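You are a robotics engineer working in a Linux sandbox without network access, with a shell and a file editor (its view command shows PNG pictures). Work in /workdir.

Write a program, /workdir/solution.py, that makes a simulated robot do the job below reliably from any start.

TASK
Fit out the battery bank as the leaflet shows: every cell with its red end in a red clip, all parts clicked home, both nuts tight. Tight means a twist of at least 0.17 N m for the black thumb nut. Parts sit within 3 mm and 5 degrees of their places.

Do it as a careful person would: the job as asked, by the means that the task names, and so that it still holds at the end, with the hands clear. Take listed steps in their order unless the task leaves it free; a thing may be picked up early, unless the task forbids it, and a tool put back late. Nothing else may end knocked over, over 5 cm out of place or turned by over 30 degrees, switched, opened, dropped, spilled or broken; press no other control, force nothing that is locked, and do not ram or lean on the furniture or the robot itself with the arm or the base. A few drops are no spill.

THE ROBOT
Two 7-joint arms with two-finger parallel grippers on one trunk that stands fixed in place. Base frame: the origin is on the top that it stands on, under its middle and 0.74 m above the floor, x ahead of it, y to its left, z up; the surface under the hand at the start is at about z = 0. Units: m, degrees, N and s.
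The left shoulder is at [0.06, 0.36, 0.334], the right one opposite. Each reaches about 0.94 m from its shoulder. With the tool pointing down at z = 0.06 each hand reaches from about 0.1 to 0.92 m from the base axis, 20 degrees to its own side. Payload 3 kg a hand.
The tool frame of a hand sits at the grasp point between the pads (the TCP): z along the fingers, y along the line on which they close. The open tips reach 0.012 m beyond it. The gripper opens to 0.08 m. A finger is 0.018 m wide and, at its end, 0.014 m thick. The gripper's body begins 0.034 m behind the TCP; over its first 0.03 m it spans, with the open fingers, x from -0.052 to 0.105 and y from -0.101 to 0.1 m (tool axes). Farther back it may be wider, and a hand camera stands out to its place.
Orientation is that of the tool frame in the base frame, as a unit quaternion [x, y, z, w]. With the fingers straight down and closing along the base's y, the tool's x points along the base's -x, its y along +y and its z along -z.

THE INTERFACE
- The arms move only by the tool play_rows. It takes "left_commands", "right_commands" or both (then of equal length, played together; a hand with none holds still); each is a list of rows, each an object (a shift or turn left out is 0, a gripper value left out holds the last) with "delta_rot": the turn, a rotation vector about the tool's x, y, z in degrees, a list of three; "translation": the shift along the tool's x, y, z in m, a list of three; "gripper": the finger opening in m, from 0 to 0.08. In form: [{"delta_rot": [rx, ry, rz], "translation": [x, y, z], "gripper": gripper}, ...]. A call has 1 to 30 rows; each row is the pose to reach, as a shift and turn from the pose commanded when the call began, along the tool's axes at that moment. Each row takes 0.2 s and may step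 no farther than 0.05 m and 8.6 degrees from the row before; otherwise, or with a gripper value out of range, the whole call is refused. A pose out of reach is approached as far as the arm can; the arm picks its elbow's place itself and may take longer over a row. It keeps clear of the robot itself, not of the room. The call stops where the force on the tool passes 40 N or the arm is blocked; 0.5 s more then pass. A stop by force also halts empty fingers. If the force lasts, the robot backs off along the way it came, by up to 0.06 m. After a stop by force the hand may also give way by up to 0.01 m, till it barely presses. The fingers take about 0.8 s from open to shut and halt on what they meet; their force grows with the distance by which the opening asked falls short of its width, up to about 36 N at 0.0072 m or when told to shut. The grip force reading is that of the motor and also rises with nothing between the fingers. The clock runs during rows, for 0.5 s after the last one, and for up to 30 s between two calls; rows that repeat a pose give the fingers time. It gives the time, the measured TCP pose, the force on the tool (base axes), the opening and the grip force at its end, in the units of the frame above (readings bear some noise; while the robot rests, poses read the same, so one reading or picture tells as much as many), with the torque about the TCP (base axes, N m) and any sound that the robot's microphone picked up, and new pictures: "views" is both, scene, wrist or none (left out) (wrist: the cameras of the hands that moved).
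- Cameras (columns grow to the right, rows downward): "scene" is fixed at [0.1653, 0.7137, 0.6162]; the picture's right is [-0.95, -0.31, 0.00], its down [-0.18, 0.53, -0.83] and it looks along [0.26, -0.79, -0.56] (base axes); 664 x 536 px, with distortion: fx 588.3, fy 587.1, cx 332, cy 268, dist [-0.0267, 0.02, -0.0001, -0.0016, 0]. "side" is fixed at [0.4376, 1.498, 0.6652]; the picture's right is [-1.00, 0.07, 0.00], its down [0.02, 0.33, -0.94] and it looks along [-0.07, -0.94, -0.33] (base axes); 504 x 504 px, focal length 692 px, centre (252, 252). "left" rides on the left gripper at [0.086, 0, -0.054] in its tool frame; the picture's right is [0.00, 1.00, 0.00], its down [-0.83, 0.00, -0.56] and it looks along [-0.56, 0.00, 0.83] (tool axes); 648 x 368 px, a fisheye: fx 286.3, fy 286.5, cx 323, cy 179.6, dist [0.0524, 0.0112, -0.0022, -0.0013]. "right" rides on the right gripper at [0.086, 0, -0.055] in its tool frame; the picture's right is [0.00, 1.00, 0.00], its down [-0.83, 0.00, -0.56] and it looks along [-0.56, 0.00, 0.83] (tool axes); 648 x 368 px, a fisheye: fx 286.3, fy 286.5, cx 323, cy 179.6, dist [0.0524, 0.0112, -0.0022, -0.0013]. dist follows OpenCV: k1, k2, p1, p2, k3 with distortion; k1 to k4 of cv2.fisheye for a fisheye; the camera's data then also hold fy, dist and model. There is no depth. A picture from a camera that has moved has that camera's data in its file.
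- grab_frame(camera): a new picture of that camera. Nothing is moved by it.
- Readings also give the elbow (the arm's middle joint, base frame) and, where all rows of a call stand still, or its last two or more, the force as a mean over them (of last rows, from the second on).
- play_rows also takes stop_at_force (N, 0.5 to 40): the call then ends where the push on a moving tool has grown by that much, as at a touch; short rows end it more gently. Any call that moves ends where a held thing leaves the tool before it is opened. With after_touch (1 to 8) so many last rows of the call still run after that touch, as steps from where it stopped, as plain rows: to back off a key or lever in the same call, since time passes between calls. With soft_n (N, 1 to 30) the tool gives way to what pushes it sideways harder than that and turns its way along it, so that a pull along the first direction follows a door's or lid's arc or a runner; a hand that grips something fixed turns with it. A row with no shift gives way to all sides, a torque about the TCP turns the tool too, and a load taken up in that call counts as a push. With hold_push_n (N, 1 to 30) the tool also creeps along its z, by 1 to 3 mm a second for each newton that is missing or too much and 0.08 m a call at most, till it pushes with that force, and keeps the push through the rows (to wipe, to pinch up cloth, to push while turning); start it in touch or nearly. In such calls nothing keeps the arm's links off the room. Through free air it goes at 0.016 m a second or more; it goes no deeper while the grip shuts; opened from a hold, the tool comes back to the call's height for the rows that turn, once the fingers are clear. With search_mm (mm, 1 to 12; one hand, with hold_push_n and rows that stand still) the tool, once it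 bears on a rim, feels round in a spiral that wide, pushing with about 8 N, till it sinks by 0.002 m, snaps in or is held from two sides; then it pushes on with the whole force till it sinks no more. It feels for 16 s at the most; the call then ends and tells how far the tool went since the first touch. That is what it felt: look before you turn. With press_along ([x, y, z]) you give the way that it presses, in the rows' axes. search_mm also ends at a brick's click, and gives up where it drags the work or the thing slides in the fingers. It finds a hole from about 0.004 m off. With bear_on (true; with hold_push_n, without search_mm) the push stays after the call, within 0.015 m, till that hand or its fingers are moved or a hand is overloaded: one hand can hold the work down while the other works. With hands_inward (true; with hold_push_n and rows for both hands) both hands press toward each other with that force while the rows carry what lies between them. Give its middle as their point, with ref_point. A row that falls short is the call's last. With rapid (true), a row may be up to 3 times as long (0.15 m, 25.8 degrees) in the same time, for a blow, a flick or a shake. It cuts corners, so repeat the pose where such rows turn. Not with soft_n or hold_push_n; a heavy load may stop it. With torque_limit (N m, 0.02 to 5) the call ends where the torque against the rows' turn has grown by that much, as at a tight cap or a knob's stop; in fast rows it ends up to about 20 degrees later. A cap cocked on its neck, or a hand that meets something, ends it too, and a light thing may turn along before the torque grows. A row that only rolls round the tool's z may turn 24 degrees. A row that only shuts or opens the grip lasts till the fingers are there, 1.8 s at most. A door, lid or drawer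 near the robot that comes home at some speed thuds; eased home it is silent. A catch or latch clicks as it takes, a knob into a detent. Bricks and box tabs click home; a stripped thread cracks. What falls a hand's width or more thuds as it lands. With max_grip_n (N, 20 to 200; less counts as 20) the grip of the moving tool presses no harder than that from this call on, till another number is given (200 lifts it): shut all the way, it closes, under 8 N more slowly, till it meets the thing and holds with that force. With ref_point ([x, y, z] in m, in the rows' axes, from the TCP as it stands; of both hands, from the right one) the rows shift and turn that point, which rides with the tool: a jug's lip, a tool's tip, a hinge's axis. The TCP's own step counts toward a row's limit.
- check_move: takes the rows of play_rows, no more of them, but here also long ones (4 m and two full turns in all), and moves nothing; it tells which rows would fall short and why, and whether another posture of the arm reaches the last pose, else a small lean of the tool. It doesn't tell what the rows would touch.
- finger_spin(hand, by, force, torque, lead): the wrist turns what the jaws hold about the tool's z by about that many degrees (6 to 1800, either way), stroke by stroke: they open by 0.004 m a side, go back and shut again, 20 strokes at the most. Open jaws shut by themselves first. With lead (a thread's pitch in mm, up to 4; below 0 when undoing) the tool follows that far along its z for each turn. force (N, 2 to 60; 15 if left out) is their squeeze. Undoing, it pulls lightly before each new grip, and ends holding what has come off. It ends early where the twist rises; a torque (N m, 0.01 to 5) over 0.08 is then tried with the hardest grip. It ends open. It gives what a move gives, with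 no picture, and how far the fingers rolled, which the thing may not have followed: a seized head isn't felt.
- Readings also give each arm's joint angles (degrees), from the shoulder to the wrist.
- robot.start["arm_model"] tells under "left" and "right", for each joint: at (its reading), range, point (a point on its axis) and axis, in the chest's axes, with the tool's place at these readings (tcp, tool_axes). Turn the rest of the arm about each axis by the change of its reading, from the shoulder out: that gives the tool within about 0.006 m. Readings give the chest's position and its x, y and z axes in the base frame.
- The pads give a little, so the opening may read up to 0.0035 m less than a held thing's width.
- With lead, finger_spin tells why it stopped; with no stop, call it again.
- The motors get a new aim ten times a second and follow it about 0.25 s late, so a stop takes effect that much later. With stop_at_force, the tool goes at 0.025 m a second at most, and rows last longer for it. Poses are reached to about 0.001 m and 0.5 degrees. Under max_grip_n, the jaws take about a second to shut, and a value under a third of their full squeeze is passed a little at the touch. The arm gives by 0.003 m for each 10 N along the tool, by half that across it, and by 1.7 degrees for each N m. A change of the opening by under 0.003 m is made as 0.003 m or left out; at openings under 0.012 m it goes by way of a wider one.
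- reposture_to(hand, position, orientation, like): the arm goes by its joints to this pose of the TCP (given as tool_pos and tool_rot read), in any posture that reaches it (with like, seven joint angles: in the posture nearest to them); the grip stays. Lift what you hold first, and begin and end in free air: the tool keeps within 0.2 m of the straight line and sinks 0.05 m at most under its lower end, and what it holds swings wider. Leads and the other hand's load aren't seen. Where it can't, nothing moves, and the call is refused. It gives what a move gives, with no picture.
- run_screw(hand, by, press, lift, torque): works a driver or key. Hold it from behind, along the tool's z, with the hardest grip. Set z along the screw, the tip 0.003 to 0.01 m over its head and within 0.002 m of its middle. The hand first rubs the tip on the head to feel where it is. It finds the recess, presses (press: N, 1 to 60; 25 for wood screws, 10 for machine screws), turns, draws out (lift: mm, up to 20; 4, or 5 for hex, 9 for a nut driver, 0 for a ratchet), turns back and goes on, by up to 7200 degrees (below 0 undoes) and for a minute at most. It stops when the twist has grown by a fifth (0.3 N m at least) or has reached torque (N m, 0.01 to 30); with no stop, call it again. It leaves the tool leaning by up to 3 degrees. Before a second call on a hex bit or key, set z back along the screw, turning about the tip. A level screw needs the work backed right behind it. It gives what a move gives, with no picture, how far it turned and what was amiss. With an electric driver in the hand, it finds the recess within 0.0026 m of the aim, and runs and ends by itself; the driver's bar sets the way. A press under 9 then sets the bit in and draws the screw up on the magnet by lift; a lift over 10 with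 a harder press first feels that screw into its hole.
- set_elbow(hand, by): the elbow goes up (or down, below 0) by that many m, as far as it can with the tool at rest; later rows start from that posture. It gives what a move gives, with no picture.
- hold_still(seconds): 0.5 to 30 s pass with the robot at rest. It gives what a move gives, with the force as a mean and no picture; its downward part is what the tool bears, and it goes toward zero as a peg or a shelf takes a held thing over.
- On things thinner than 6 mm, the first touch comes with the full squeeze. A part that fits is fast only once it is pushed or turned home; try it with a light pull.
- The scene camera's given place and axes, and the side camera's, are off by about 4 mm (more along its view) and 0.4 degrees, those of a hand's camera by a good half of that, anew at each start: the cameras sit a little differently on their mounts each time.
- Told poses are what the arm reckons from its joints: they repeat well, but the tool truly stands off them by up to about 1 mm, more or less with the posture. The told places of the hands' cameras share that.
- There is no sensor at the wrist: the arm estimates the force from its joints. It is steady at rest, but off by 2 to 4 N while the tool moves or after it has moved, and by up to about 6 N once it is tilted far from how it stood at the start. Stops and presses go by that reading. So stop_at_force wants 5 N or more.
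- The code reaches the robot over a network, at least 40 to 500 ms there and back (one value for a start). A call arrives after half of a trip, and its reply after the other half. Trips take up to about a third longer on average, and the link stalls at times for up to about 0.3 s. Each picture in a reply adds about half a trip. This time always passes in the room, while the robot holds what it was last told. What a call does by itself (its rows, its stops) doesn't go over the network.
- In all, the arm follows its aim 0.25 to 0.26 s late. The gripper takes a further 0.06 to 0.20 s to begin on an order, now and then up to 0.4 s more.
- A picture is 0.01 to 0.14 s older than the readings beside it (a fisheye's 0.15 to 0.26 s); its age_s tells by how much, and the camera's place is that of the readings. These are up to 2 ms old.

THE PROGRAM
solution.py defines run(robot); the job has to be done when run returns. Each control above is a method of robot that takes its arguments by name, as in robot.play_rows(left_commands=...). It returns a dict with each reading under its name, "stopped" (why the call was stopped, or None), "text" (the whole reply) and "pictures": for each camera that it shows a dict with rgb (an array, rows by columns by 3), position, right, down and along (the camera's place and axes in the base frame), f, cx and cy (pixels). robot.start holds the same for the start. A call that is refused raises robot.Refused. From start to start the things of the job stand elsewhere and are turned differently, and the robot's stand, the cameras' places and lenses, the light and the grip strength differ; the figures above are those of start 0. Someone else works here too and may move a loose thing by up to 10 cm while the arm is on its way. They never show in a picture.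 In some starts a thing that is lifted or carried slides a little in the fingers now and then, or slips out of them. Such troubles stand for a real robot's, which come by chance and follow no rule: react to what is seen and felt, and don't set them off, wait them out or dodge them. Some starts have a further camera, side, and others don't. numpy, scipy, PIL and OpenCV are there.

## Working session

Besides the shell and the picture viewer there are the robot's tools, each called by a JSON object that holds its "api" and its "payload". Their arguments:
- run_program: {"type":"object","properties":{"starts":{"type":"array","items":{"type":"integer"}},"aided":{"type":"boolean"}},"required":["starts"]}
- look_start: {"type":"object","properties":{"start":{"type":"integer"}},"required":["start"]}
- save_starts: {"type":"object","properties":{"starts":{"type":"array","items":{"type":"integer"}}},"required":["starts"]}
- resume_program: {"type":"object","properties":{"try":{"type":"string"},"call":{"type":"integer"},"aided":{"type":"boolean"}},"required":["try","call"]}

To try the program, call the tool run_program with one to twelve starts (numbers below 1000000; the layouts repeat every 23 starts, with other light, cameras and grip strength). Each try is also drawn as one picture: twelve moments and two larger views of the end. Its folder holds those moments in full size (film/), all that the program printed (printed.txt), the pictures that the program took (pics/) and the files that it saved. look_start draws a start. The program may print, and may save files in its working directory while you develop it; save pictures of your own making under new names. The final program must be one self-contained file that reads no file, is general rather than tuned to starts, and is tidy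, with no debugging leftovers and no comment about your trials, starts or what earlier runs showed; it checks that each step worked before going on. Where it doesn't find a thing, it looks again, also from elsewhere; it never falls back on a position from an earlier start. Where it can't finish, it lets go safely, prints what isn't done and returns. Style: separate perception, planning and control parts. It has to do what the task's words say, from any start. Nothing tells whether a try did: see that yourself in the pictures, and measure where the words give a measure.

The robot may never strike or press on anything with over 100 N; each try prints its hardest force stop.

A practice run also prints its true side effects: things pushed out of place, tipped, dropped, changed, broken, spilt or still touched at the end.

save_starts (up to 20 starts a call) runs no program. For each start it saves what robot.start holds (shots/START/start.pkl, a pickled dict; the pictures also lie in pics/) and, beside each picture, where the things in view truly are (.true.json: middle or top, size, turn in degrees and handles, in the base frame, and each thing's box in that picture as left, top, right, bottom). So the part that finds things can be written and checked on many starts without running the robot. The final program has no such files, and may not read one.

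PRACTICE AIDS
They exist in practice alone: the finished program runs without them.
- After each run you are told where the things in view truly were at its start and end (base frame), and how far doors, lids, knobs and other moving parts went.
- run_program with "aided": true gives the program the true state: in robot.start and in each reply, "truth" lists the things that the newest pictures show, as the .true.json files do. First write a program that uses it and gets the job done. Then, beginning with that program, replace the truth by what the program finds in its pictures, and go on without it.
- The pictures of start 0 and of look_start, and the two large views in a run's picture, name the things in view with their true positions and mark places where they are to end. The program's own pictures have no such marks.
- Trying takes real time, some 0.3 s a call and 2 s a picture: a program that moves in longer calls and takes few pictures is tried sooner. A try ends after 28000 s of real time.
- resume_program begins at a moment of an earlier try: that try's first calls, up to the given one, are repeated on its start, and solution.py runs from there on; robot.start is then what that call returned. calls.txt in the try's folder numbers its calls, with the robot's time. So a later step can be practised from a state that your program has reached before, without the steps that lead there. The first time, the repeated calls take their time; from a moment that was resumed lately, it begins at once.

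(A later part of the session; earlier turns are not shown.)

{"api": "run_program", "payload": {"starts": [73,44,39,42], "aided": false}}

```text
start 73: the program ran to its end; ended at 2261 s after 915 calls; force stops 6, the hardest at 40 N; side effects: none; picture: runs/029_start73/film.png
truly, at the start (base frame, m): cell cover middle [0.497, -0.268, 0.011], turned -87.0 degrees; yellow fuse middle [0.192, -0.355, 0.005], turned 101.0 degrees; green fuse middle [0.266, -0.703, 0.005], turned 137.0 degrees; orange fuse middle [0.511, -0.623, 0.005], turned 20.0 degrees; blue fuse middle [0.55, -0.508, 0.005], turned -122.0 degrees; black relay middle [0.171, -0.452, 0.014], turned -21.0 degrees; purple relay middle [0.135, -0.596, 0.014], turned -154.0 degrees; volt meter middle [0.446, -0.465, 0.013], turned -136.0 degrees; charging module middle [0.379, -0.726, 0.015], turned 174.0 degrees; isolator link middle [0.205, -0.694, 0.008], turned 71.0 degrees; battery cell middle [0.108, 0.009, 0.011], turned 31.0 degrees; battery cell middle [0.3, -0.055, 0.018], turned 90.0 degrees; battery cell middle [0.34, -0.055, 0.018], turned -90.0 degrees; battery cell middle [0.378, -0.055, 0.018], turned -90.0 degrees; battery cell middle [0.399, -0.113, 0.01], turned -176.0 degrees; battery cell middle [0.532, -0.029, 0.011], turned 97.0 degrees
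truly, at the end (base frame, m): cell cover middle [0.343, -0.247, 0.059], turned -90.0 degrees; yellow fuse middle [0.257, -0.168, 0.032], turned -90.0 degrees; green fuse middle [0.257, -0.198, 0.032], turned 90.0 degrees; orange fuse middle [0.257, -0.228, 0.032], turned 90.0 degrees; blue fuse middle [0.257, -0.258, 0.032], turned -90.0 degrees; black relay middle [0.375, -0.386, 0.034], turned -90.0 degrees; purple relay middle [0.375, -0.435, 0.034], turned -90.0 degrees; volt meter middle [0.317, -0.41, 0.03], turned -90.0 degrees; charging module middle [0.257, -0.41, 0.031], turned -90.0 degrees; isolator link middle [0.257, -0.312, 0.036], turned -90.0 degrees; battery cell middle [0.343, -0.208, 0.029], turned -90.0 degrees; battery cell middle [0.379, -0.288, 0.029], turned -90.0 degrees; battery cell middle [0.343, -0.288, 0.029], turned -90.0 degrees; battery cell middle [0.379, -0.208, 0.029], turned -90.0 degrees; battery cell middle [0.307, -0.288, 0.029], turned -90.0 degrees; battery cell middle [0.307, -0.208, 0.029], turned -90.0 degrees
Trying again: the left arm has no way to where it is needed.
Trying again: the right arm has no way to where it is needed.
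All parts are in their places and both nuts are tight.
0:66 1:38 2:37 3:43 4:118 5:38 6:39 7:333 8:266 9:82 10:78 11:84 12:210 13:105 14:86 15:82 16:135 17:112 | t 2261 pics 184 cpu 307

start 44: the program ran to its end; ended at 1991 s after 745 calls; force stops 0; side effects: none; picture: runs/029_start44/film.png
truly, at the start (base frame, m): cell cover middle [0.496, -0.375, 0.011], turned -87.0 degrees; yellow fuse middle [0.153, -0.448, 0.005], turned 28.0 degrees; green fuse middle [0.486, -0.584, 0.005], turned 170.0 degrees; orange fuse middle [0.596, -0.688, 0.005], turned -60.0 degrees; blue fuse middle [0.176, -0.612, 0.005], turned 157.0 degrees; black relay middle [0.319, -0.585, 0.014], turned -8.0 degrees; purple relay middle [0.399, -0.805, 0.014], turned 109.0 degrees; volt meter middle [0.232, -0.81, 0.014], turned 62.0 degrees; charging module middle [0.418, -0.746, 0.015], turned 177.0 degrees; isolator link middle [0.455, -0.529, 0.008], turned 43.0 degrees; battery cell middle [0.145, -0.096, 0.011], turned -30.0 degrees; battery cell middle [0.3, -0.155, 0.018], turned 90.0 degrees; battery cell middle [0.34, -0.155, 0.018], turned -90.0 degrees; battery cell middle [0.378, -0.155, 0.018], turned -90.0 degrees; battery cell middle [0.416, -0.155, 0.018], turned 90.0 degrees; battery cell middle [0.545, -0.195, 0.011], turned -67.0 degrees
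truly, at the end (base frame, m): cell cover middle [0.344, -0.347, 0.059], turned 90.0 degrees; yellow fuse middle [0.257, -0.268, 0.032], turned -90.0 degrees; green fuse middle [0.258, -0.298, 0.032], turned -90.0 degrees; orange fuse middle [0.257, -0.328, 0.032], turned -90.0 degrees; blue fuse middle [0.257, -0.358, 0.032], turned -90.0 degrees; black relay middle [0.375, -0.486, 0.034], turned -90.0 degrees; purple relay middle [0.375, -0.534, 0.034], turned -91.0 degrees; volt meter middle [0.317, -0.51, 0.03], turned -90.0 degrees; charging module middle [0.257, -0.51, 0.031], turned -90.0 degrees; isolator link middle [0.257, -0.412, 0.036], turned -90.0 degrees; battery cell middle [0.379, -0.308, 0.029], turned -90.0 degrees; battery cell middle [0.379, -0.388, 0.029], turned -90.0 degrees; battery cell middle [0.307, -0.388, 0.029], turned -90.0 degrees; battery cell middle [0.343, -0.388, 0.029], turned -90.0 degrees; battery cell middle [0.307, -0.308, 0.028], turned -90.0 degrees; battery cell middle [0.343, -0.308, 0.029], turned -90.0 degrees
All parts are in their places and both nuts are tight.
0:56 1:56 2:51 3:61 4:75 5:42 6:51 7:298 8:276 9:111 10:98 11:52 12:49 13:78 14:142 15:98 16:93 17:125 | t 1991 pics 155 cpu 218

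start 39: the program ran to its end; ended at 1980 s after 815 calls; force stops 0; side effects: none; picture: runs/029_start39/film.png
truly, at the start (base frame, m): cell cover middle [0.494, -0.036, 0.011], turned -72.0 degrees; yellow fuse middle [0.298, -0.471, 0.005], turned 31.0 degrees; green fuse middle [0.128, -0.173, 0.005], turned 175.0 degrees; orange fuse middle [0.161, -0.432, 0.005], turned -9.0 degrees; blue fuse middle [0.549, -0.308, 0.005], turned -11.0 degrees; black relay middle [0.191, -0.303, 0.014], turned 74.0 degrees; purple relay middle [0.167, -0.24, 0.014], turned 111.0 degrees; volt meter middle [0.518, -0.432, 0.013], turned 95.0 degrees; charging module middle [0.236, -0.517, 0.015], turned 103.0 degrees; isolator link middle [0.125, -0.114, 0.008], turned 63.0 degrees; battery cell middle [0.159, 0.121, 0.011], turned -151.0 degrees; battery cell middle [0.3, 0.145, 0.018], turned 90.0 degrees; battery cell middle [0.34, 0.145, 0.018], turned -90.0 degrees; battery cell middle [0.378, 0.145, 0.018], turned -90.0 degrees; battery cell middle [0.416, 0.145, 0.018], turned 90.0 degrees; battery cell middle [0.454, 0.145, 0.018], turned -90.0 degrees
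truly, at the end (base frame, m): cell cover middle [0.343, -0.048, 0.059], turned -90.0 degrees; yellow fuse middle [0.257, 0.032, 0.032], turned 90.0 degrees; green fuse middle [0.257, 0.002, 0.032], turned -90.0 degrees; orange fuse middle [0.257, -0.028, 0.032], turned 90.0 degrees; blue fuse middle [0.257, -0.058, 0.032], turned 90.0 degrees; black relay middle [0.375, -0.186, 0.034], turned -90.0 degrees; purple relay middle [0.375, -0.235, 0.034], turned -90.0 degrees; volt meter middle [0.317, -0.21, 0.03], turned -90.0 degrees; charging module middle [0.257, -0.21, 0.031], turned -90.0 degrees; isolator link middle [0.257, -0.112, 0.036], turned -90.0 degrees; battery cell middle [0.379, -0.008, 0.029], turned -90.0 degrees; battery cell middle [0.379, -0.088, 0.028], turned -90.0 degrees; battery cell middle [0.307, -0.088, 0.029], turned -90.0 degrees; battery cell middle [0.343, -0.088, 0.029], turned -90.0 degrees; battery cell middle [0.307, -0.008, 0.029], turned -90.0 degrees; battery cell middle [0.343, -0.008, 0.029], turned -90.0 degrees
All parts are in their places and both nuts are tight.
0:42 1:38 2:32 3:32 4:35 5:37 6:31 7:254 8:271 9:86 10:102 11:79 12:64 13:77 14:94 15:92 16:108 17:98 | t 1980 pics 178 cpu 298

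start 42: the program ran to its end; ended at 1877 s after 780 calls; force stops 1, the hardest at 40 N; side effects: none; picture: runs/029_start42/film.png
truly, at the start (base frame, m): cell cover middle [0.499, -0.088, 0.011], turned -89.0 degrees; yellow fuse middle [0.173, 0.024, 0.005], turned -153.0 degrees; green fuse middle [0.353, -0.285, 0.01], turned -72.0 degrees; orange fuse middle [0.525, -0.255, 0.005], turned 67.0 degrees; blue fuse middle [0.423, -0.229, 0.005], turned 98.0 degrees; black relay middle [0.112, -0.124, 0.014], turned -65.0 degrees; purple relay middle [0.152, -0.466, 0.014], turned -155.0 degrees; volt meter middle [0.308, -0.513, 0.014], turned -19.0 degrees; charging module middle [0.553, -0.467, 0.015], turned -120.0 degrees; isolator link middle [0.215, -0.281, 0.012], turned -108.0 degrees; battery cell middle [0.165, 0.163, 0.011], turned 135.0 degrees; battery cell middle [0.3, 0.145, 0.018], turned 90.0 degrees; battery cell middle [0.34, 0.145, 0.018], turned -90.0 degrees; battery cell middle [0.378, 0.145, 0.018], turned -90.0 degrees; battery cell middle [0.416, 0.145, 0.019], turned 90.0 degrees; battery cell middle [0.533, 0.071, 0.011], turned 58.0 degrees
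truly, at the end (base frame, m): cell cover middle [0.343, -0.048, 0.059], turned -90.0 degrees; yellow fuse middle [0.257, 0.032, 0.032], turned -90.0 degrees; green fuse middle [0.257, 0.002, 0.032], turned 90.0 degrees; orange fuse middle [0.257, -0.028, 0.032], turned -90.0 degrees; blue fuse middle [0.257, -0.058, 0.032], turned -90.0 degrees; black relay middle [0.375, -0.186, 0.034], turned -90.0 degrees; purple relay middle [0.376, -0.235, 0.034], turned -90.0 degrees; volt meter middle [0.317, -0.21, 0.03], turned -90.0 degrees; charging module middle [0.257, -0.21, 0.031], turned -90.0 degrees; isolator link middle [0.257, -0.112, 0.036], turned -90.0 degrees; battery cell middle [0.343, -0.008, 0.029], turned -90.0 degrees; battery cell middle [0.379, -0.088, 0.029], turned -90.0 degrees; battery cell middle [0.307, -0.088, 0.029], turned -90.0 degrees; battery cell middle [0.343, -0.088, 0.029], turned -90.0 degrees; battery cell middle [0.307, -0.008, 0.029], turned -90.0 degrees; battery cell middle [0.379, -0.008, 0.029], turned -90.0 degrees
Trying again: the right hand got no hold of the isolator link.
Trying again: the right hand got no hold of the isolator link.
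Trying again: the right hand got no hold of the isolator link.
All parts are in their places and both nuts are tight.
0:38 1:31 2:32 3:36 4:35 5:71 6:34 7:260 8:267 9:73 10:76 11:49 12:51 13:112 14:102 15:106 16:136 17:197 | t 1877 pics 172 cpu 235
```

View /workdir/runs/029_start73/film.png

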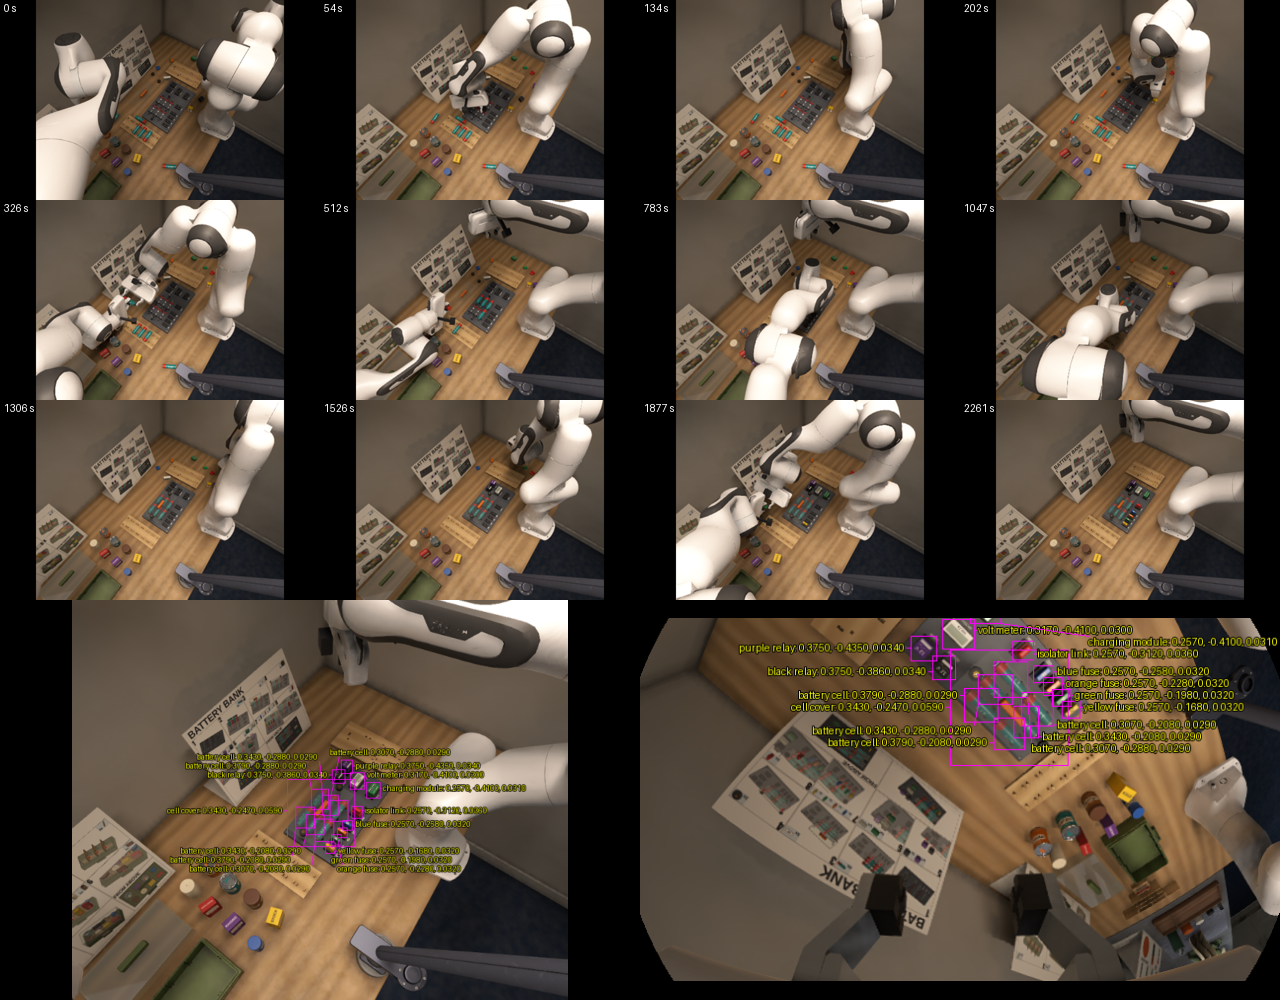

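```bash
cd /workdir; cat dev/lg.sh dev/cl.sh; grep -n -E "KNOCK|TROUBLE|=== step|review|REFUSED" runs/029_start73/log.txt | cut -c1-160; echo; grep -n -E "KNOCK|TROUBLE|review|REFUSED" runs/029_start42/log.txt runs/029_start39/log.txt runs/029_start44/log.txt| cut -c1-200
```

```text
#!/bin/bash
# lg.sh RUN STEP [lines] [skip] : compact log of a step
awk "/=== step $2 /{f=1} /=== step $(($2+1)) /{f=0} f" /workdir/runs/$1/log.txt | grep -v " repo .*\] *$" | sed -e "s/'stop_at_force'/saf/; s/the force on the tool changed by as much as was asked[^']*/F/; s/array(//; s/'//g; s/  */ /g; s/\[ /[/g" | cut -c1-170 | tail -n +${4:-1} | head -${3:-50}
#!/bin/bash
# cl.sh RUN : compact whole log
sed -e "s/'stop_at_force'/saf/; s/the force on the tool changed by as much as was asked[^']*/F/; s/array(//g; s/'//g; s/  */ /g; s/\[ /[/g; s/np.float64//g" /workdir/runs/$1/log.txt
87:KNOCK []
112:KNOCK []
114:KNOCK []
117:KNOCK []
119:KNOCK []
121:KNOCK []
127:=== step 0 cell call 117 t 284
161:=== step 1 cell call 147 t 350
184:=== step 2 cell call 167 t 388
207:=== step 3 cell call 186 t 425
231:=== step 4 cell call 207 t 468
245:TROUBLE the left arm has no way to where it is needed 
278:  #247 REFUSED reposture_to left it found no way there; nothing moved [ 44.  39.  29.  92.   3.  18. -16.]
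279:  #248 REFUSED reposture_to left it found no way there; nothing moved [  8.  38.  54. 114.  59.  15.  44.]
290:=== step 5 cell call 258 t 586
313:--- review cell
315:--- review cell
317:--- review cell
319:--- review cell
321:--- review cell
323:--- review cell
325:=== step 6 cover call 284 t 624
347:=== step 7 nut call 303 t 663
418:=== step 8 nut call 373 t 996
480:=== step 9 black relay call 432 t 1262
499:  #451 REFUSED reposture_to right it found no way there; nothing moved [ 84. -47. -83. 152.  19.  48. -74.]
500:  #452 REFUSED reposture_to right it found no way there; nothing moved [ 51. -23. -94. 156.  21.  51. -33.]
524:=== step 10 purple relay call 473 t 1344
553:  #501 REFUSED reposture_to left it found no way there; nothing moved [  42.   72.   41.   62.  -39.   31. -191.]
563:=== step 11 volt meter call 509 t 1422
606:=== step 12 charging module call 549 t 1506
624:  #567 REFUSED reposture_to right it found no way there; nothing moved [-116.   -6.   80.  151. -150.    0. -133.]
627:  #570 REFUSED reposture_to right it found no way there; nothing moved [-110.  -23.  102.  164. -142.  -12. -135.]
629:  #572 REFUSED reposture_to right it found no way there; nothing moved [-110.  -23.  102.  164. -142.  -12. -135.]
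631:  #574 REFUSED reposture_to right it found no way there; nothing moved [-110.  -23.  102.  164. -142.  -12. -135.]
632:  #575 REFUSED reposture_to right it found no way there; nothing moved [-110.  -23.  102.  164. -142.  -12. -135.]
633:  #576 REFUSED reposture_to right it found no way there; nothing moved [-110.  -23.  102.  164. -142.  -12. -135.]
635:  #578 REFUSED reposture_to right it found no way there; nothing moved [-110.  -23.  102.  164. -142.  -12. -135.]
643:  #584 REFUSED reposture_to right it found no way there; nothing moved [-80. -16.  35. 141. -50.  13. -57.]
645:  #586 REFUSED reposture_to right it found no way there; nothing moved [-80. -16.  35. 141. -50.  13. -57.]
671:  #610 REFUSED reposture_to right it found no way there; nothing moved [ 43.  -0. -35. 157. 148. -10. -24.]
673:  #612 REFUSED reposture_to right it found no way there; nothing moved [ 43.  -0. -35. 157. 148. -10. -24.]
675:  #614 REFUSED reposture_to right it found no way there; nothing moved [ 43.  -0. -35. 157. 148. -10. -24.]
679:  #618 REFUSED reposture_to right it found no way there; nothing moved [ 51.  21. -53. 164. 141. -11. -33.]
682:  #621 REFUSED reposture_to right it found no way there; nothing moved [ 52.  14. -36. 163. 149. -12. -43.]
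684:  #623 REFUSED reposture_to right it found no way there; nothing moved [ 52.  14. -36. 163. 149. -12. -43.]
686:  #625 REFUSED reposture_to right it found no way there; nothing moved [ 52.  14. -36. 163. 149. -12. -43.]
688:  #627 REFUSED reposture_to right it found no way there; nothing moved [ 52.  14. -36. 163. 149. -12. -43.]
689:  #628 REFUSED reposture_to right it found no way there; nothing moved [ 51.  14. -34. 164. 144. -12. -36.]
691:  #630 REFUSED reposture_to right it found no way there; nothing moved [ 52.  14. -36. 163. 149. -12. -43.]
692:  #631 REFUSED reposture_to right it found no way there; nothing moved [ 51.  14. -34. 164. 144. -12. -36.]
694:TROUBLE the right arm has no way to where it is needed 
730:=== step 13 yellow fuse call 663 t 1716
780:=== step 14 green fuse call 709 t 1821
822:=== step 15 orange fuse call 748 t 1906
863:=== step 16 blue fuse call 786 t 1988
900:  #822 REFUSED reposture_to right it found no way there; nothing moved [ 34. -23. -88. 164.  29.  39.  26.]
927:--- review black relay
932:--- review purple relay
936:--- review volt meter
938:--- review charging module
940:--- review yellow fuse
942:--- review green fuse
946:--- review orange fuse
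948:--- review blue fuse
950:=== step 17 isolator link call 861 t 2142
975:  #886 REFUSED reposture_to left it found no way there; nothing moved [ 19. -17. -31. 164.  74. 147. -37.]
977:  #888 REFUSED reposture_to left it found no way there; nothing moved [ 19. -17. -31. 164.  74. 147. -37.]

runs/029_start42/log.txt:126:  #130 REFUSED reposture_to right it found no way there; nothing moved [ -13.   28.   59.  146.  -54.   30. -177.]
runs/029_start42/log.txt:194:--- review cell
runs/029_start42/log.txt:196:--- review cell
runs/029_start42/log.txt:198:--- review cell
runs/029_start42/log.txt:200:--- review cell
runs/029_start42/log.txt:202:--- review cell
runs/029_start42/log.txt:204:--- review cell
runs/029_start42/log.txt:459:  #432 REFUSED reposture_to right it found no way there; nothing moved [ -54.   14.  108.  158.  141.   -7. -195.]
runs/029_start42/log.txt:461:  #434 REFUSED reposture_to right it found no way there; nothing moved [ -54.   14.  108.  158.  141.   -7. -195.]
runs/029_start42/log.txt:674:  #631 REFUSED reposture_to right it found no way there; nothing moved [   0.    7.   29.  142.   96.   47. -144.]
runs/029_start42/log.txt:696:--- review black relay
runs/029_start42/log.txt:702:--- review purple relay
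runs/029_start42/log.txt:704:--- review volt meter
runs/029_start42/log.txt:706:--- review charging module
runs/029_start42/log.txt:712:--- review yellow fuse
runs/029_start42/log.txt:716:--- review green fuse
runs/029_start42/log.txt:718:--- review orange fuse
runs/029_start42/log.txt:720:--- review blue fuse
runs/029_start42/log.txt:734:  #681 REFUSED reposture_to right it found no way there; nothing moved [  51.    4.  -35.  168. -154.   -8.  -82.]
runs/029_start42/log.txt:736:  #683 REFUSED reposture_to right it found no way there; nothing moved [  51.    4.  -35.  168. -154.   -8.  -82.]
runs/029_start42/log.txt:738:  #685 REFUSED reposture_to right it found no way there; nothing moved [  51.    4.  -35.  168. -154.   -8.  -82.]
runs/029_start42/log.txt:740:  #687 REFUSED reposture_to right it found no way there; nothing moved [  51.    4.  -35.  168. -154.   -8.  -82.]
runs/029_start42/log.txt:742:  #689 REFUSED reposture_to right it found no way there; nothing moved [  51.    4.  -35.  168. -154.   -8.  -82.]
runs/029_start42/log.txt:744:  #691 REFUSED reposture_to right it found no way there; nothing moved [  51.    4.  -35.  168. -154.   -8.  -82.]
runs/029_start42/log.txt:749:TROUBLE the right hand got no hold of the isolator link 
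runs/029_start42/log.txt:761:TROUBLE the right hand got no hold of the isolator link 
runs/029_start42/log.txt:774:  #721 REFUSED reposture_to right it found no way there; nothing moved [  38.    4.  -24.  167. -154.   -8.  -84.]
runs/029_start42/log.txt:776:  #723 REFUSED reposture_to right it found no way there; nothing moved [  38.    4.  -24.  167. -154.   -8.  -84.]
runs/029_start42/log.txt:778:  #725 REFUSED reposture_to right it found no way there; nothing moved [  38.    4.  -24.  167. -154.   -8.  -84.]
runs/029_start42/log.txt:780:  #727 REFUSED reposture_to right it found no way there; nothing moved [  38.    4.  -24.  167. -154.   -8.  -84.]
runs/029_start42/log.txt:782:  #729 REFUSED reposture_to right it found no way there; nothing moved [  38.    4.  -24.  167. -154.   -8.  -84.]
runs/029_start42/log.txt:784:  #731 REFUSED reposture_to right it found no way there; nothing moved [  38.    4.  -24.  167. -154.   -8.  -84.]
runs/029_start42/log.txt:789:TROUBLE the right hand got no hold of the isolator link 
runs/029_start42/log.txt:804:  #750 REFUSED reposture_to right it found no way there; nothing moved [121. -28. -71. 116.   8.   5.  68.]
runs/029_start42/log.txt:805:  #751 REFUSED reposture_to right it found no way there; nothing moved [ 81. -19. -62. 142. -72.  -1.  75.]
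runs/029_start42/log.txt:807:  #753 REFUSED reposture_to right it found no way there; nothing moved [ 81. -19. -62. 142. -72.  -1.  75.]
runs/029_start39/log.txt:292:--- review cell
runs/029_start39/log.txt:294:--- review cell
runs/029_start39/log.txt:296:--- review cell
runs/029_start39/log.txt:298:--- review cell
runs/029_start39/log.txt:300:--- review cell
runs/029_start39/log.txt:302:--- review cell
runs/029_start39/log.txt:501:  #459 REFUSED reposture_to right it found no way there; nothing moved [-16.  11.  74. 166. -44.  15. -10.]
runs/029_start39/log.txt:503:  #461 REFUSED reposture_to right it found no way there; nothing moved [-16.  11.  74. 166. -44.  15. -10.]
runs/029_start39/log.txt:505:  #463 REFUSED reposture_to right it found no way there; nothing moved [-16.  11.  74. 166. -44.  15. -10.]
runs/029_start39/log.txt:525:  #481 REFUSED reposture_to left it found no way there; nothing moved [ 34.  14.   5. 133. 110.  50.  34.]
runs/029_start39/log.txt:612:  #562 REFUSED reposture_to right it found no way there; nothing moved [ -28.    5.   52.  161. -136.   -7. -129.]
runs/029_start39/log.txt:692:  #636 REFUSED reposture_to right it found no way there; nothing moved [  14.    8.   18.  140.   99.   46. -143.]
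runs/029_start39/log.txt:724:  #666 REFUSED reposture_to right it found no way there; nothing moved [  3. -58. -12. 129. -15.  52.  31.]
runs/029_start39/log.txt:739:  #680 REFUSED reposture_to right it found no way there; nothing moved [ 129.  -46.  -94.  148.   37.    3. -105.]
runs/029_start39/log.txt:817:--- review black relay
runs/029_start39/log.txt:822:--- review purple relay
runs/029_start39/log.txt:824:--- review volt meter
runs/029_start39/log.txt:826:--- review charging module
runs/029_start39/log.txt:828:--- review yellow fuse
runs/029_start39/log.txt:830:--- review green fuse
runs/029_start39/log.txt:832:--- review orange fuse
runs/029_start39/log.txt:834:--- review blue fuse
runs/029_start39/log.txt:856:  #782 REFUSED reposture_to right it found no way there; nothing moved [ -21.    4.   49.  144.   87.   41. -137.]
runs/029_start39/log.txt:857:  #783 REFUSED reposture_to right it found no way there; nothing moved [ -6.  -2.  37. 157. -24.  17. -24.]
runs/029_start39/log.txt:858:  #784 REFUSED reposture_to right it found no way there; nothing moved [  2.  -6.  31. 163. -80.   5.  32.]
runs/029_start44/log.txt:216:--- review cell
runs/029_start44/log.txt:218:--- review cell
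runs/029_start44/log.txt:220:--- review cell
runs/029_start44/log.txt:222:--- review cell
runs/029_start44/log.txt:224:--- review cell
runs/029_start44/log.txt:226:--- review cell
runs/029_start44/log.txt:407:  #387 REFUSED reposture_to left it found no way there; nothing moved [  32.   22.   19.  122.   96.   47. -102.]
runs/029_start44/log.txt:454:  #430 REFUSED reposture_to left it found no way there; nothing moved [  14.   31.   39.  114.  110.   29. -150.]
runs/029_start44/log.txt:540:  #509 REFUSED reposture_to right it found no way there; nothing moved [  92.    0.  -77.  149.   67.   69. -106.]
runs/029_start44/log.txt:721:--- review black relay
runs/029_start44/log.txt:726:--- review purple relay
runs/029_start44/log.txt:728:--- review volt meter
runs/029_start44/log.txt:730:--- review charging module
runs/029_start44/log.txt:732:--- review yellow fuse
runs/029_start44/log.txt:737:--- review green fuse
runs/029_start44/log.txt:739:--- review orange fuse
runs/029_start44/log.txt:741:--- review blue fuse
runs/029_start44/log.txt:773:  #718 REFUSED reposture_to left it found no way there; nothing moved [ 42.  21.   4. 123. 114.  44.  56.]
runs/029_start44/log.txt:790:  #734 REFUSED reposture_to right it found no way there; nothing moved [-22. -22.  10. 170. 154.  -3.  -8.]
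```

```bash
cd /workdir; dev/cl.sh 029_start73 | sed -n '66,126p' | cut -c1-200
```

```text
plan yellow fuse 4 None 0.0s
plan yellow fuse 4 None 0.0s
touches 0.006 24 2.3s
plan yellow fuse 4 None 0.0s
plan yellow fuse 4 None 0.0s
plan yellow fuse 4 None 0.0s
plan yellow fuse 4 None 0.0s
plan yellow fuse 4 None 0.0s
plan yellow fuse 4 None 0.0s
plan yellow fuse 4 None 0.0s
plan yellow fuse 4 None 0.0s
plan yellow fuse 4 [(r, 32, 48, 0), (l, 29, None, False)] 0.1s
drag (right, (14.0), (0.08), [49., 23., -28., 165., 154., -3., 26.]), [5.9, -67.7, 0. ])) 12.6s
 #73 180 play r {grip: 80.0} p [-82.8 -170.8 106.7] f [1.5 -0.4 -0.1] w 79.9 
 #74 186 repo r p [-30. -208.8 125.7] f [1.9 0.3 -0.4] w 79.9 [29 -14 -37 168 126 -8 49] 
 #75 188 repo r p [-113.2 -182.1 61. ] f [2.7 0.2 -1.3] w 79.9 [44 15 -32 166 145 -9 26] 
 #76 check every row is in reach
last look yellow fuse view 77 [-1.1 0.5 0.1] q 0.68 
 #78 191 play r {saf: 7, n: 5, d: [-3. , -34.3, 16.8])} p [-129.7 -156.9 38.1] f [2.3 2. -1.3] w 79.9 
 #79 192 play r {saf: 6, n: 7, d: [1.8, -2.9, 10.6])} p [-129.6 -156.6 33.3] f [2.2 1.5 2.2] w 79.9 {stopped: F}
 #80 198 play r {saf: 25, n: 24, d: [-18.3, 63. , 17.9])} p [-126. -210.6 32.7] f [2.7 1.7 -0.8] w 79.9 {stopped: the force on the tool passed its limit at 40 N (the readings are from }
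KNOCK []
 #81 200 play r {saf: 25, n: 10, d: [-2.4, 13.1, 4.4])} p [-123.6 -224.5 33.1] f [0.6 2.9 2.6] w 79.9 
 #82 202 play r {n: 5, d: [0.8, 34.8, -21.9])} p [-108.1 -250.4 59.9] f [1.1 -0.1 -0.7] w 79.9 
 #83 204 repo r p [-37.4 -388.5 131. ] f [1.7 1.1 0.3] w 79.9 [41 18 -66 152 127 -6 21] 
 #84 207 repo r p [-56.9 -196. 98.3] f [2. 0.2 0. ] w 79.9 [80 36 -84 158 33 64 -71] 
 #86 212 repo r p [-123.2 -178.7 111.7] f [0.1 -0.8 -0.8] w 79.9 [93 62 -87 166 51 85 24] 
 #88 215 repo r p [-118.2 -247.5 97.4] f [-1.5 0.2 -0.8] w 79.9 [43 35 -88 162 55 79 -52] 
inspect yellow fuse [-143.7 -180.5 4.4] -> yellow fuse [-144.5 -178.9 4.4] cr 1.28 lead 630 flat 1 3.3s view 89
 #90 220 repo r p [-108.9 -189.9 120.7] f [0.2 -0.7 -0.3] w 79.9 [72 40 -95 163 45 82 -100] 
 #92 225 repo r p [-110.3 -210.4 94.6] f [0.4 1.1 -2.3] w 79.9 [75 68 -87 166 69 92 12] 
 #94 227 repo r p [-54.2 -257.1 127.3] f [-0.1 0.5 0.9] w 79.9 [57 46 -91 154 52 84 37] 
 #95 229 repo r p [-150.7 -192.4 121. ] f [-0.5 -0.3 -1.3] w 79.9 [69 66 -90 165 56 100 72] 
inspect yellow fuse [-144.5 -178.9 4.4] -> yellow fuse [-144.5 -179.1 4.4] cr 1.32 lead 588 flat 1 3.2s view 96
touches 0.012 24 1.5s
plan yellow fuse 88 [(r, 29, 45, 15), (l, 9, None, False)] 1.6s
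drag (right, (4.0), (0.08), [-2., 17., -17., 165., 154., 2., 16.]), [-18.5, -211.2, 0. ])) 3.1s
 #97 237 repo r p [180.4 -361.4 492.1] f [-2.8 0.1 0.1] w 79.9 [66 33 -126 124 84 94 74] 
 #98 240 repo r p [165.9 -366.1 190.3] f [-1. -1.7 0.2] w 79.9 [25 9 -62 146 119 49 44] 
 #99 242 repo r p [-13.1 -212.9 129.1] f [0.8 1.2 1.7] w 79.9 [-13 -13 -2 168 154 6 15] 
 #100 244 repo r p [-146.7 -219.6 74. ] f [0.2 0.8 1.5] w 79.9 [-20 3 0 168 155 -9 13] 
 #101 check every row is in reach
last look yellow fuse view 102 [-1.1 0.6 0.1] q 0.82 
 #103 247 play r {saf: 7, n: 6, d: [-1.5, -0.2, 44.3])} p [-148.6 -222.1 30.5] f [1.1 0.8 0.9] w 79.9 
 #104 249 play r {saf: 6, n: 7, d: [0.1, -0.7, 11.7])} p [-149.1 -222.1 25.3] f [0.4 0.5 1.1] w 79.9 {stopped: F}
 #105 252 play r {saf: 25, n: 27, d: [5.4, 79.5, 7.6])} p [-150.3 -234.8 24.3] f [1.6 0.8 0.9] w 79.9 {stopped: the force on the tool passed its limit at 40 N (the readings are from }
KNOCK []
 #106 255 play r {saf: 25, n: 26, d: [5.4, 79.6, 5.3])} p [-151.8 -251.3 24.6] f [0.2 1.8 0.5] w 79.9 {stopped: the force on the tool passed its limit at 40 N (the readings are from }
KNOCK []
 #107 261 play r {saf: 25, n: 26, d: [5.5, 79.6, 6.3])} p [-159.2 -328.7 24.2] f [1.2 4.2 9.9] w 79.9 
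 #108 265 play r {saf: 25, n: 27, d: [5.2, 77.4, 5.4])} p [-163. -357. 23.8] f [2. -0.7 2.8] w 79.9 {stopped: the force on the tool passed its limit at 40 N (the readings are from }
KNOCK []
 #109 268 play r {saf: 25, n: 27, d: [7.4, 76. , 3.7])} p [-163.2 -368.5 23.7] f [0. 2.5 9.4] w 79.9 {stopped: the force on the tool passed its limit at 40 N (the readings are from }
KNOCK []
 #110 272 play r {saf: 25, n: 23, d: [5.8, 64.6, 3.3])} p [-165.7 -390.6 23.8] f [1.5 2.6 5.4] w 79.9 {stopped: the force on the tool passed its limit at 40 N (the readings are from }
KNOCK []
 #111 275 play r {n: 6, d: [2. , -1.2, -51.5])} p [-162.2 -388.4 75.3] f [1.9 -0.2 -0.2] w 79.9 
 #112 278 repo r p [-133.8 -379.7 94.2] f [-0.1 0.9 -1.2] w 79.9 [33 32 -82 155 38 53 24] 
 #114 281 repo r p [-173. -384.8 92.9] f [0.4 1.3 0. ] w 79.9 [4 -4 -77 162 9 40 -26] 
 #116 284 repo r p [-100.4 -387.3 96. ] f [1.7 0.1 -1. ] w 79.9 [38 -3 -93 160 -32 36 -81] 
inspect yellow fuse [-159. -347.8 4.4] -> yellow fuse [-161. -349. 4.4] cr 1.21 lead 622 flat 1 5.2s view 117
```

```bash
cd /workdir; dev/cl.sh 029_start42 | sed -n '722,830p' | grep -v " repo .*\] *$" | grep -v REFUSED| cut -c1-220; cat src/52_crew.py src/44_routes.py
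```

```text
=== step 17 isolator link call 668 t 1675
inspect isolator link [-127.3 -233.8 15.9] -> isolator link [-129.3 -237.5 9.7] cr 1.06 lead 691 flat 0 4.0s view 676
plan isolator link 60 [(r, 30, 46, 2), (l, 12, None, False)] 1.4s
 #679 1703 play r {grip: 46.0} p [23.9 -312.8 491.4] f [-0.2 -0.7 -0.8] w 46.2 
 #692 1716 play r {n: 1, d: [-11.5, -6.3, 1.3])} p [-126.2 -228.9 69.5] f [-1. -0.2 -1.1] w 46.2 
last look isolator link view 693 [0.3 -0.7 0.1] q 0.79 
 #694 1717 play r {saf: 8, n: 6, d: [-3.2, -1.3, 49.7])} p [-126.2 -229. 69.6] f [-0.7 -0.3 -0.8] w 46.2 
 #695 1718 play r {n: 1, d: [-1.4, -0.2, -0.2])} p [-126.2 -229. 69.6] f [-0.8 -0.3 -0.8] w 46.2 
TROUBLE the right hand got no hold of the isolator link 
inspect isolator link [-129.3 -237.5 9.7] -> isolator link [-128.4 -237.4 9.5] cr 1.10 lead 588 flat 0 3.8s view 702
plan isolator link 56 [(r, 30, 46, 2), (l, 12, None, False)] 1.4s
last look isolator link view 705 [-0.9 -1.1 0.2] q 0.82 
 #706 1744 play r {saf: 8, n: 6, d: [-1.9, -1.7, 50. ])} p [-126.7 -229.9 64.9] f [0.3 0.1 -0.6] w 46.2 
 #707 1744 play r {n: 1, d: [-0.5, -0. , -4.6])} p [-126.9 -229.9 65.5] f [0.2 -0.3 -0.3] w 46.2 
TROUBLE the right hand got no hold of the isolator link 
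inspect isolator link [-128.4 -237.4 9.5] -> isolator link [-129. -237.6 9.6] cr 0.99 lead 515 flat 0 3.8s view 717
plan isolator link 60 [(r, 30, 46, 3), (l, 12, None, False)] 1.3s
 #732 1786 play r {n: 1, d: [-12.5, -8.8, 1.3])} p [-124.9 -228.6 70. ] f [0.4 -0.4 -0.8] w 46.2 
last look isolator link view 733 [-0.3 -0.6 0.1] q 0.76 
 #734 1788 play r {saf: 8, n: 6, d: [-4.5, -2.2, 50.1])} p [-125.4 -229. 68.7] f [0.9 0.7 -0.2] w 46.2 
 #735 1789 play r {n: 1, d: [-1.7, -1.1, -1.1])} p [-125.5 -229. 68.6] f [1.1 0.7 0. ] w 46.2 
TROUBLE the right hand got no hold of the isolator link 
inspect isolator link [-129. -237.6 9.6] -> isolator link [-128.5 -237.3 9.4] cr 0.98 lead 499 flat 0 4.0s view 742
plan isolator link 56 [(r, 30, 46, 2), (l, 26, None, False)] 1.4s
last look isolator link view 745 [0. 0.9 0.1] q 0.89 
 #746 1816 play r {saf: 8, n: 6, d: [0.4, 0.1, 50.2])} p [-125.6 -228.7 19. ] f [0.2 0.5 0.3] w 46.2 
 #747 1817 play r {grip: 0.0} p [-125.7 -228.7 19.1] f [0.1 0.7 0.1] w 29.2 
 #748 1820 play r {n: 7, d: [-1.3, -0.4, -50. ])} p [-126.2 -229. 68.7] f [0.1 1.2 -1.5] w 29.2 
plan isolator link 1 [(r, 30, None, False), (l, 26, None, False)] 0.7s
held isolator link view 758 [0.1 -0.1 -0.6 -0.2 3.3 0.3] q 0.77 0.6s
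taking anew: none
plan isolator link 1 [(r, 30, None, False), (l, 26, None, False)] 0.7s
held isolator link view 760 [-0.1 -0.3 0.1 -0.1 -1. -0.2] q 0.77 0.6s
 #761 1838 play l {grip: 37.0} p [24.2 408. 491.1] f [0. 0.4 -0.9] w 37.1 
last look isolator link view 763 [0. -0.4 0.6] q 0.73 
 #764 1844 play l {saf: 8, n: 6, d: [-0.7, 0.4, 50. ])} p [107.2 16.4 199.6] f [-1.4 0. 2. ] w 37.1 
 #765 1846 play l {grip: 0.0} p [107. 16.5 199.6] f [-1.9 -0.3 2.1] w 25.2 
 #766 1847 play r {grip: 41.0} p [107.2 -9. 186.4] f [-1.1 -0.5 -1.5] w 41.1 
 #767 1849 play r {n: 6, d: [-0. , 0.2, -50. ])} p [107. -51.5 212.8] f [-0.6 0.4 -1.3] w 41.1 
plan isolator link 1 [(l, 26, None, False), (l, 26, 36, 15)] 0.0s
held isolator link view 773 [-0.2 -0.3 -0.1 0.4 -0.9 -0.3] q 0.80 0.7s


# ======================================================================================
# Control: both arms over the bench
# ======================================================================================

class Crew:
    """Moves the two arms, one at a time, clear of each other and of what stands on the bench."""

    def __init__(self, robot):
        self.arms = {hand: Arm(robot, hand) for hand in HANDS}
        self.models = {hand: arm.model for hand, arm in self.arms.items()}
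        self.feet = POLE + [b for model in self.models.values() for b in foot_boxes(model)]
        self.bench = None
        self.random = np.random.default_rng(1)

    def other(self, arm):
        return self.arms[OTHER[arm.hand]]

    def space(self, arm, other_joints=None):
        """The room for free moves; they pass over the height of any loose part, seen or not."""
        other, bench = self.other(arm), self.bench
        boxes = bench.obstacles() if bench else unknown_room(arm.model, arm.joints, arm.load)
        return Space(arm.model, boxes, TALLEST_PART * MM).beside(other.model, other.joints if other_joints is None else other_joints, other.load)

    def travel(self, arm, goal):
        """Takes an arm through free air to a posture, with as much room as there is."""
        space = self.space(arm)
        for attempt, room in enumerate((0.018, 0.018, 0.011, 0.011, 0.006, 0.006, 0.003)):
            router = Router(space if attempt < 5 else space.guarded(GUARD_MARGINS[-1]), arm.load, arm.joints, goal, room, self.random)
            hops = router.route(straight=attempt != 1)
            if hops and self.hop_along(arm, router, hops):
                return
        raise Trouble(f"the {arm.hand} arm has no way to where it is needed")

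    def hop_along(self, arm, router, hops):
        """Tells whether the arm got through all hops. One that the robot refuses is halved, or if short, made by rows."""
        for _ in range(len(hops) + 12):
            if not hops or not router.clear(arm.joints, hops[0]):
                break
            if not arm.hop(hops[0]):
                if effort(arm.joints, hops[0]) > 0.4:
                    hops.insert(0, (arm.joints + hops[0]) / 2)
                    continue
                arm.line((arm.model.tool(hops[0]), 0.08))
                if "force" not in arm.stopped and (arm.stopped or np.abs(arm.joints - hops[0]).max() > 15):
                    return False
            if arm.stopped:
                self.note_knock(arm)
                raise Trouble(f"the {arm.hand} arm was stopped on its way")
            hops.pop(0)
        return not hops

    def note_knock(self, arm):
        """If a hand has run into something, the seated parts near it are no longer trusted."""
        for thing in self.bench.seated if self.bench and "force" in arm.stopped else ():
            thing.knocked |= least_gaps(placed(arm.load, arm.pose[None]), np.array(thing.boxes()))[0] < 0.02

    def park(self, arm):
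        if np.abs(arm.joints - READY)[:6].max() > 4:
            self.travel(arm, np.r_[READY[:6], np.clip(arm.joints[6], -45, 45)])

    def make_room_for(self, arm):
        """Parks the other arm, if need be after this one has got out of its way."""
        try:
            self.park(self.other(arm))
        except Trouble:
            self.park(arm)
            self.park(self.other(arm))

    def look_at(self, target, distance, rise, earlier=(), hands=HANDS):
        """Takes a picture of a spot from a new side, with whichever hand gets there best."""
        for _ in range(3):
            options = []
            for arm in (self.arms[hand] for hand in hands):
                cost, posture = viewpoint(self.space(arm, READY), arm.mount, arm.load, arm.joints, target, distance, rise,
                                          [view.pose for view in earlier], self.random)
                if posture is not None:
                    options.append((cost + 0.45 * effort(np.r_[self.other(arm).joints[:6], 0], READY), posture, arm))
            if options:
                _, posture, arm = min(options, key=lambda option: option[0])
                with contextlib.suppress(Trouble):
                    self.make_room_for(arm)
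                    self.travel(arm, posture)
                    return self.look(arm)
        return None

    def look(self, arm):
        """A picture from where the hand is, with what is known to stand in its way."""
        view = arm.look()
        view.hands = [b for a in self.arms.values()
                      for b in placed(hand_boxes(a.hold.width + 0.005 if a.part else a.width, False), a.pose[None])[0]]
        view.balls = np.concatenate([np.c_[a.model.forward(a.joints)[1][0], ArmModel.RADIUS][ArmModel.LINK < (7 if a is arm else 8)]
                                     for a in self.arms.values()])
        if self.bench:
            self.bench.furnish(view)
        return view


# How far the hand may move for one degree of each joint (m), and the seconds that a degree costs.
LEVERS = np.radians([0.7, 0.7, 0.5, 0.5, 0.25, 0.25, 0.13])
PACE = np.array([1.0, 1.0, 1.0, 1.0, 0.7, 0.7, 0.6]) / 25


def effort(a, b):
    """A measure of how long the arm takes from one posture to another."""
    steps = np.abs(np.subtract(b, a)) * PACE
    return steps.max(-1) + 0.15 * steps.sum(-1)


class Router:
    """Finds a way through free air as postures to be passed on straight lines in joint space."""

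    def __init__(self, space, load, start, goal, room, random):
        self.space, self.load, self.ends, self.room = space, load, np.array([start, goal]), room
        self.end_rooms = space.rooms(self.ends, load) - 0.002
        self.random = random

    def free(self, joints):
        """Whether all these postures have room; near its ends a way may have as little as they have."""
        away = np.abs(joints[:, None] - self.ends) @ LEVERS
        wanted = np.minimum((self.end_rooms + away[..., None] * [0.025, 0.08, 0.08, 0.08]).min(1), self.room)
        return (self.space.rooms(joints, self.load) >= wanted).all()

    def clear(self, a, b):
        line = np.linspace(a, b, int(np.abs(b - a) @ LEVERS / 0.025) + 3)[1:]
        return self.free(line[len(line) // 2 % 7::7]) and self.free(line)

    def route(self, straight=True):
        start, goal = self.ends
        way = [start, goal] if straight and self.clear(start, goal) else self.over_one() or self.grown()
        return way and self.hops(way)

    def over_one(self):
        """A way over one posture, drawn from the middle of the straight way toward the ready posture."""
        start, goal = self.ends
        middles = start + (goal - start) * self.random.random((60, 1))
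        pull = self.random.random((60, 1)) * np.array([0.3, 1, 1, 1, 0.7, 0.7, 0])
        middles += (READY - middles) * pull + self.random.normal(size=(60, 7)) * 12
        middles = middles[self.space.model.spare(middles) > 6]
        middles = middles[self.space.room(middles, self.load) > 1.5 * self.room]
        for middle in sorted(middles, key=lambda q: effort(start, q) + effort(q, goal))[:25]:
            if self.clear(start, middle) and self.clear(middle, goal):
                return [start, middle, goal]
        return None

    def grown(self):
        """A way found by two random trees that grow toward each other."""
        trees = [[[self.ends[0]]], [[self.ends[1]]]]
        low, high = self.space.model.limits.T

        def grow(tree, target, limit):
            branch = min(tree, key=lambda way: effort(way[-1], target))
            tip = branch[-1] + (target - branch[-1]) * min(1, limit / (effort(branch[-1], target) + 1e-9))
            if not self.clear(branch[-1], tip):
                return None
            tree.append(branch + [tip])
            return tree[-1]

        for attempt in range(400):
            side = attempt % 2
            centre = READY if attempt % 3 == 0 else trees[side][self.random.integers(len(trees[side]))][-1]
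            target = np.clip(centre + self.random.normal(size=7) * 35, low + 6, high - 6)
            mine = grow(trees[side], target, np.exp(self.random.uniform(-1.6, 1)))
            other = mine and grow(trees[1 - side], mine[-1], np.inf)
            if other:
                return self.shortened((mine + other[-2::-1])[::1 - 2 * side])
        return None

    def shortened(self, way):
        kept, at = [way[0]], 0
        while at < len(way) - 1:
            at = next(k for k in range(len(way) - 1, at, -1) if k == at + 1 or self.clear(way[at], way[k]))
            kept.append(way[at])
        return kept

    def hops(self, way):
        """The way's postures after the first, with more put in where the tool would swing wide or dip."""
        hops = []
        for a, b in zip(way, way[1:]):
            points = self.space.model.forward(np.linspace(a, b, 13))[0][:, :3, 3]
            swing = np.linalg.norm(points - np.linspace(points[0], points[-1], 13), axis=1).max()
            if swing > 0.15 or points[:, 2].min() < points[[0, -1], 2].min() - 0.03:
                hops += self.hops([a, (a + b) / 2, b])
            else:
                hops.append(b)
        return hops
```

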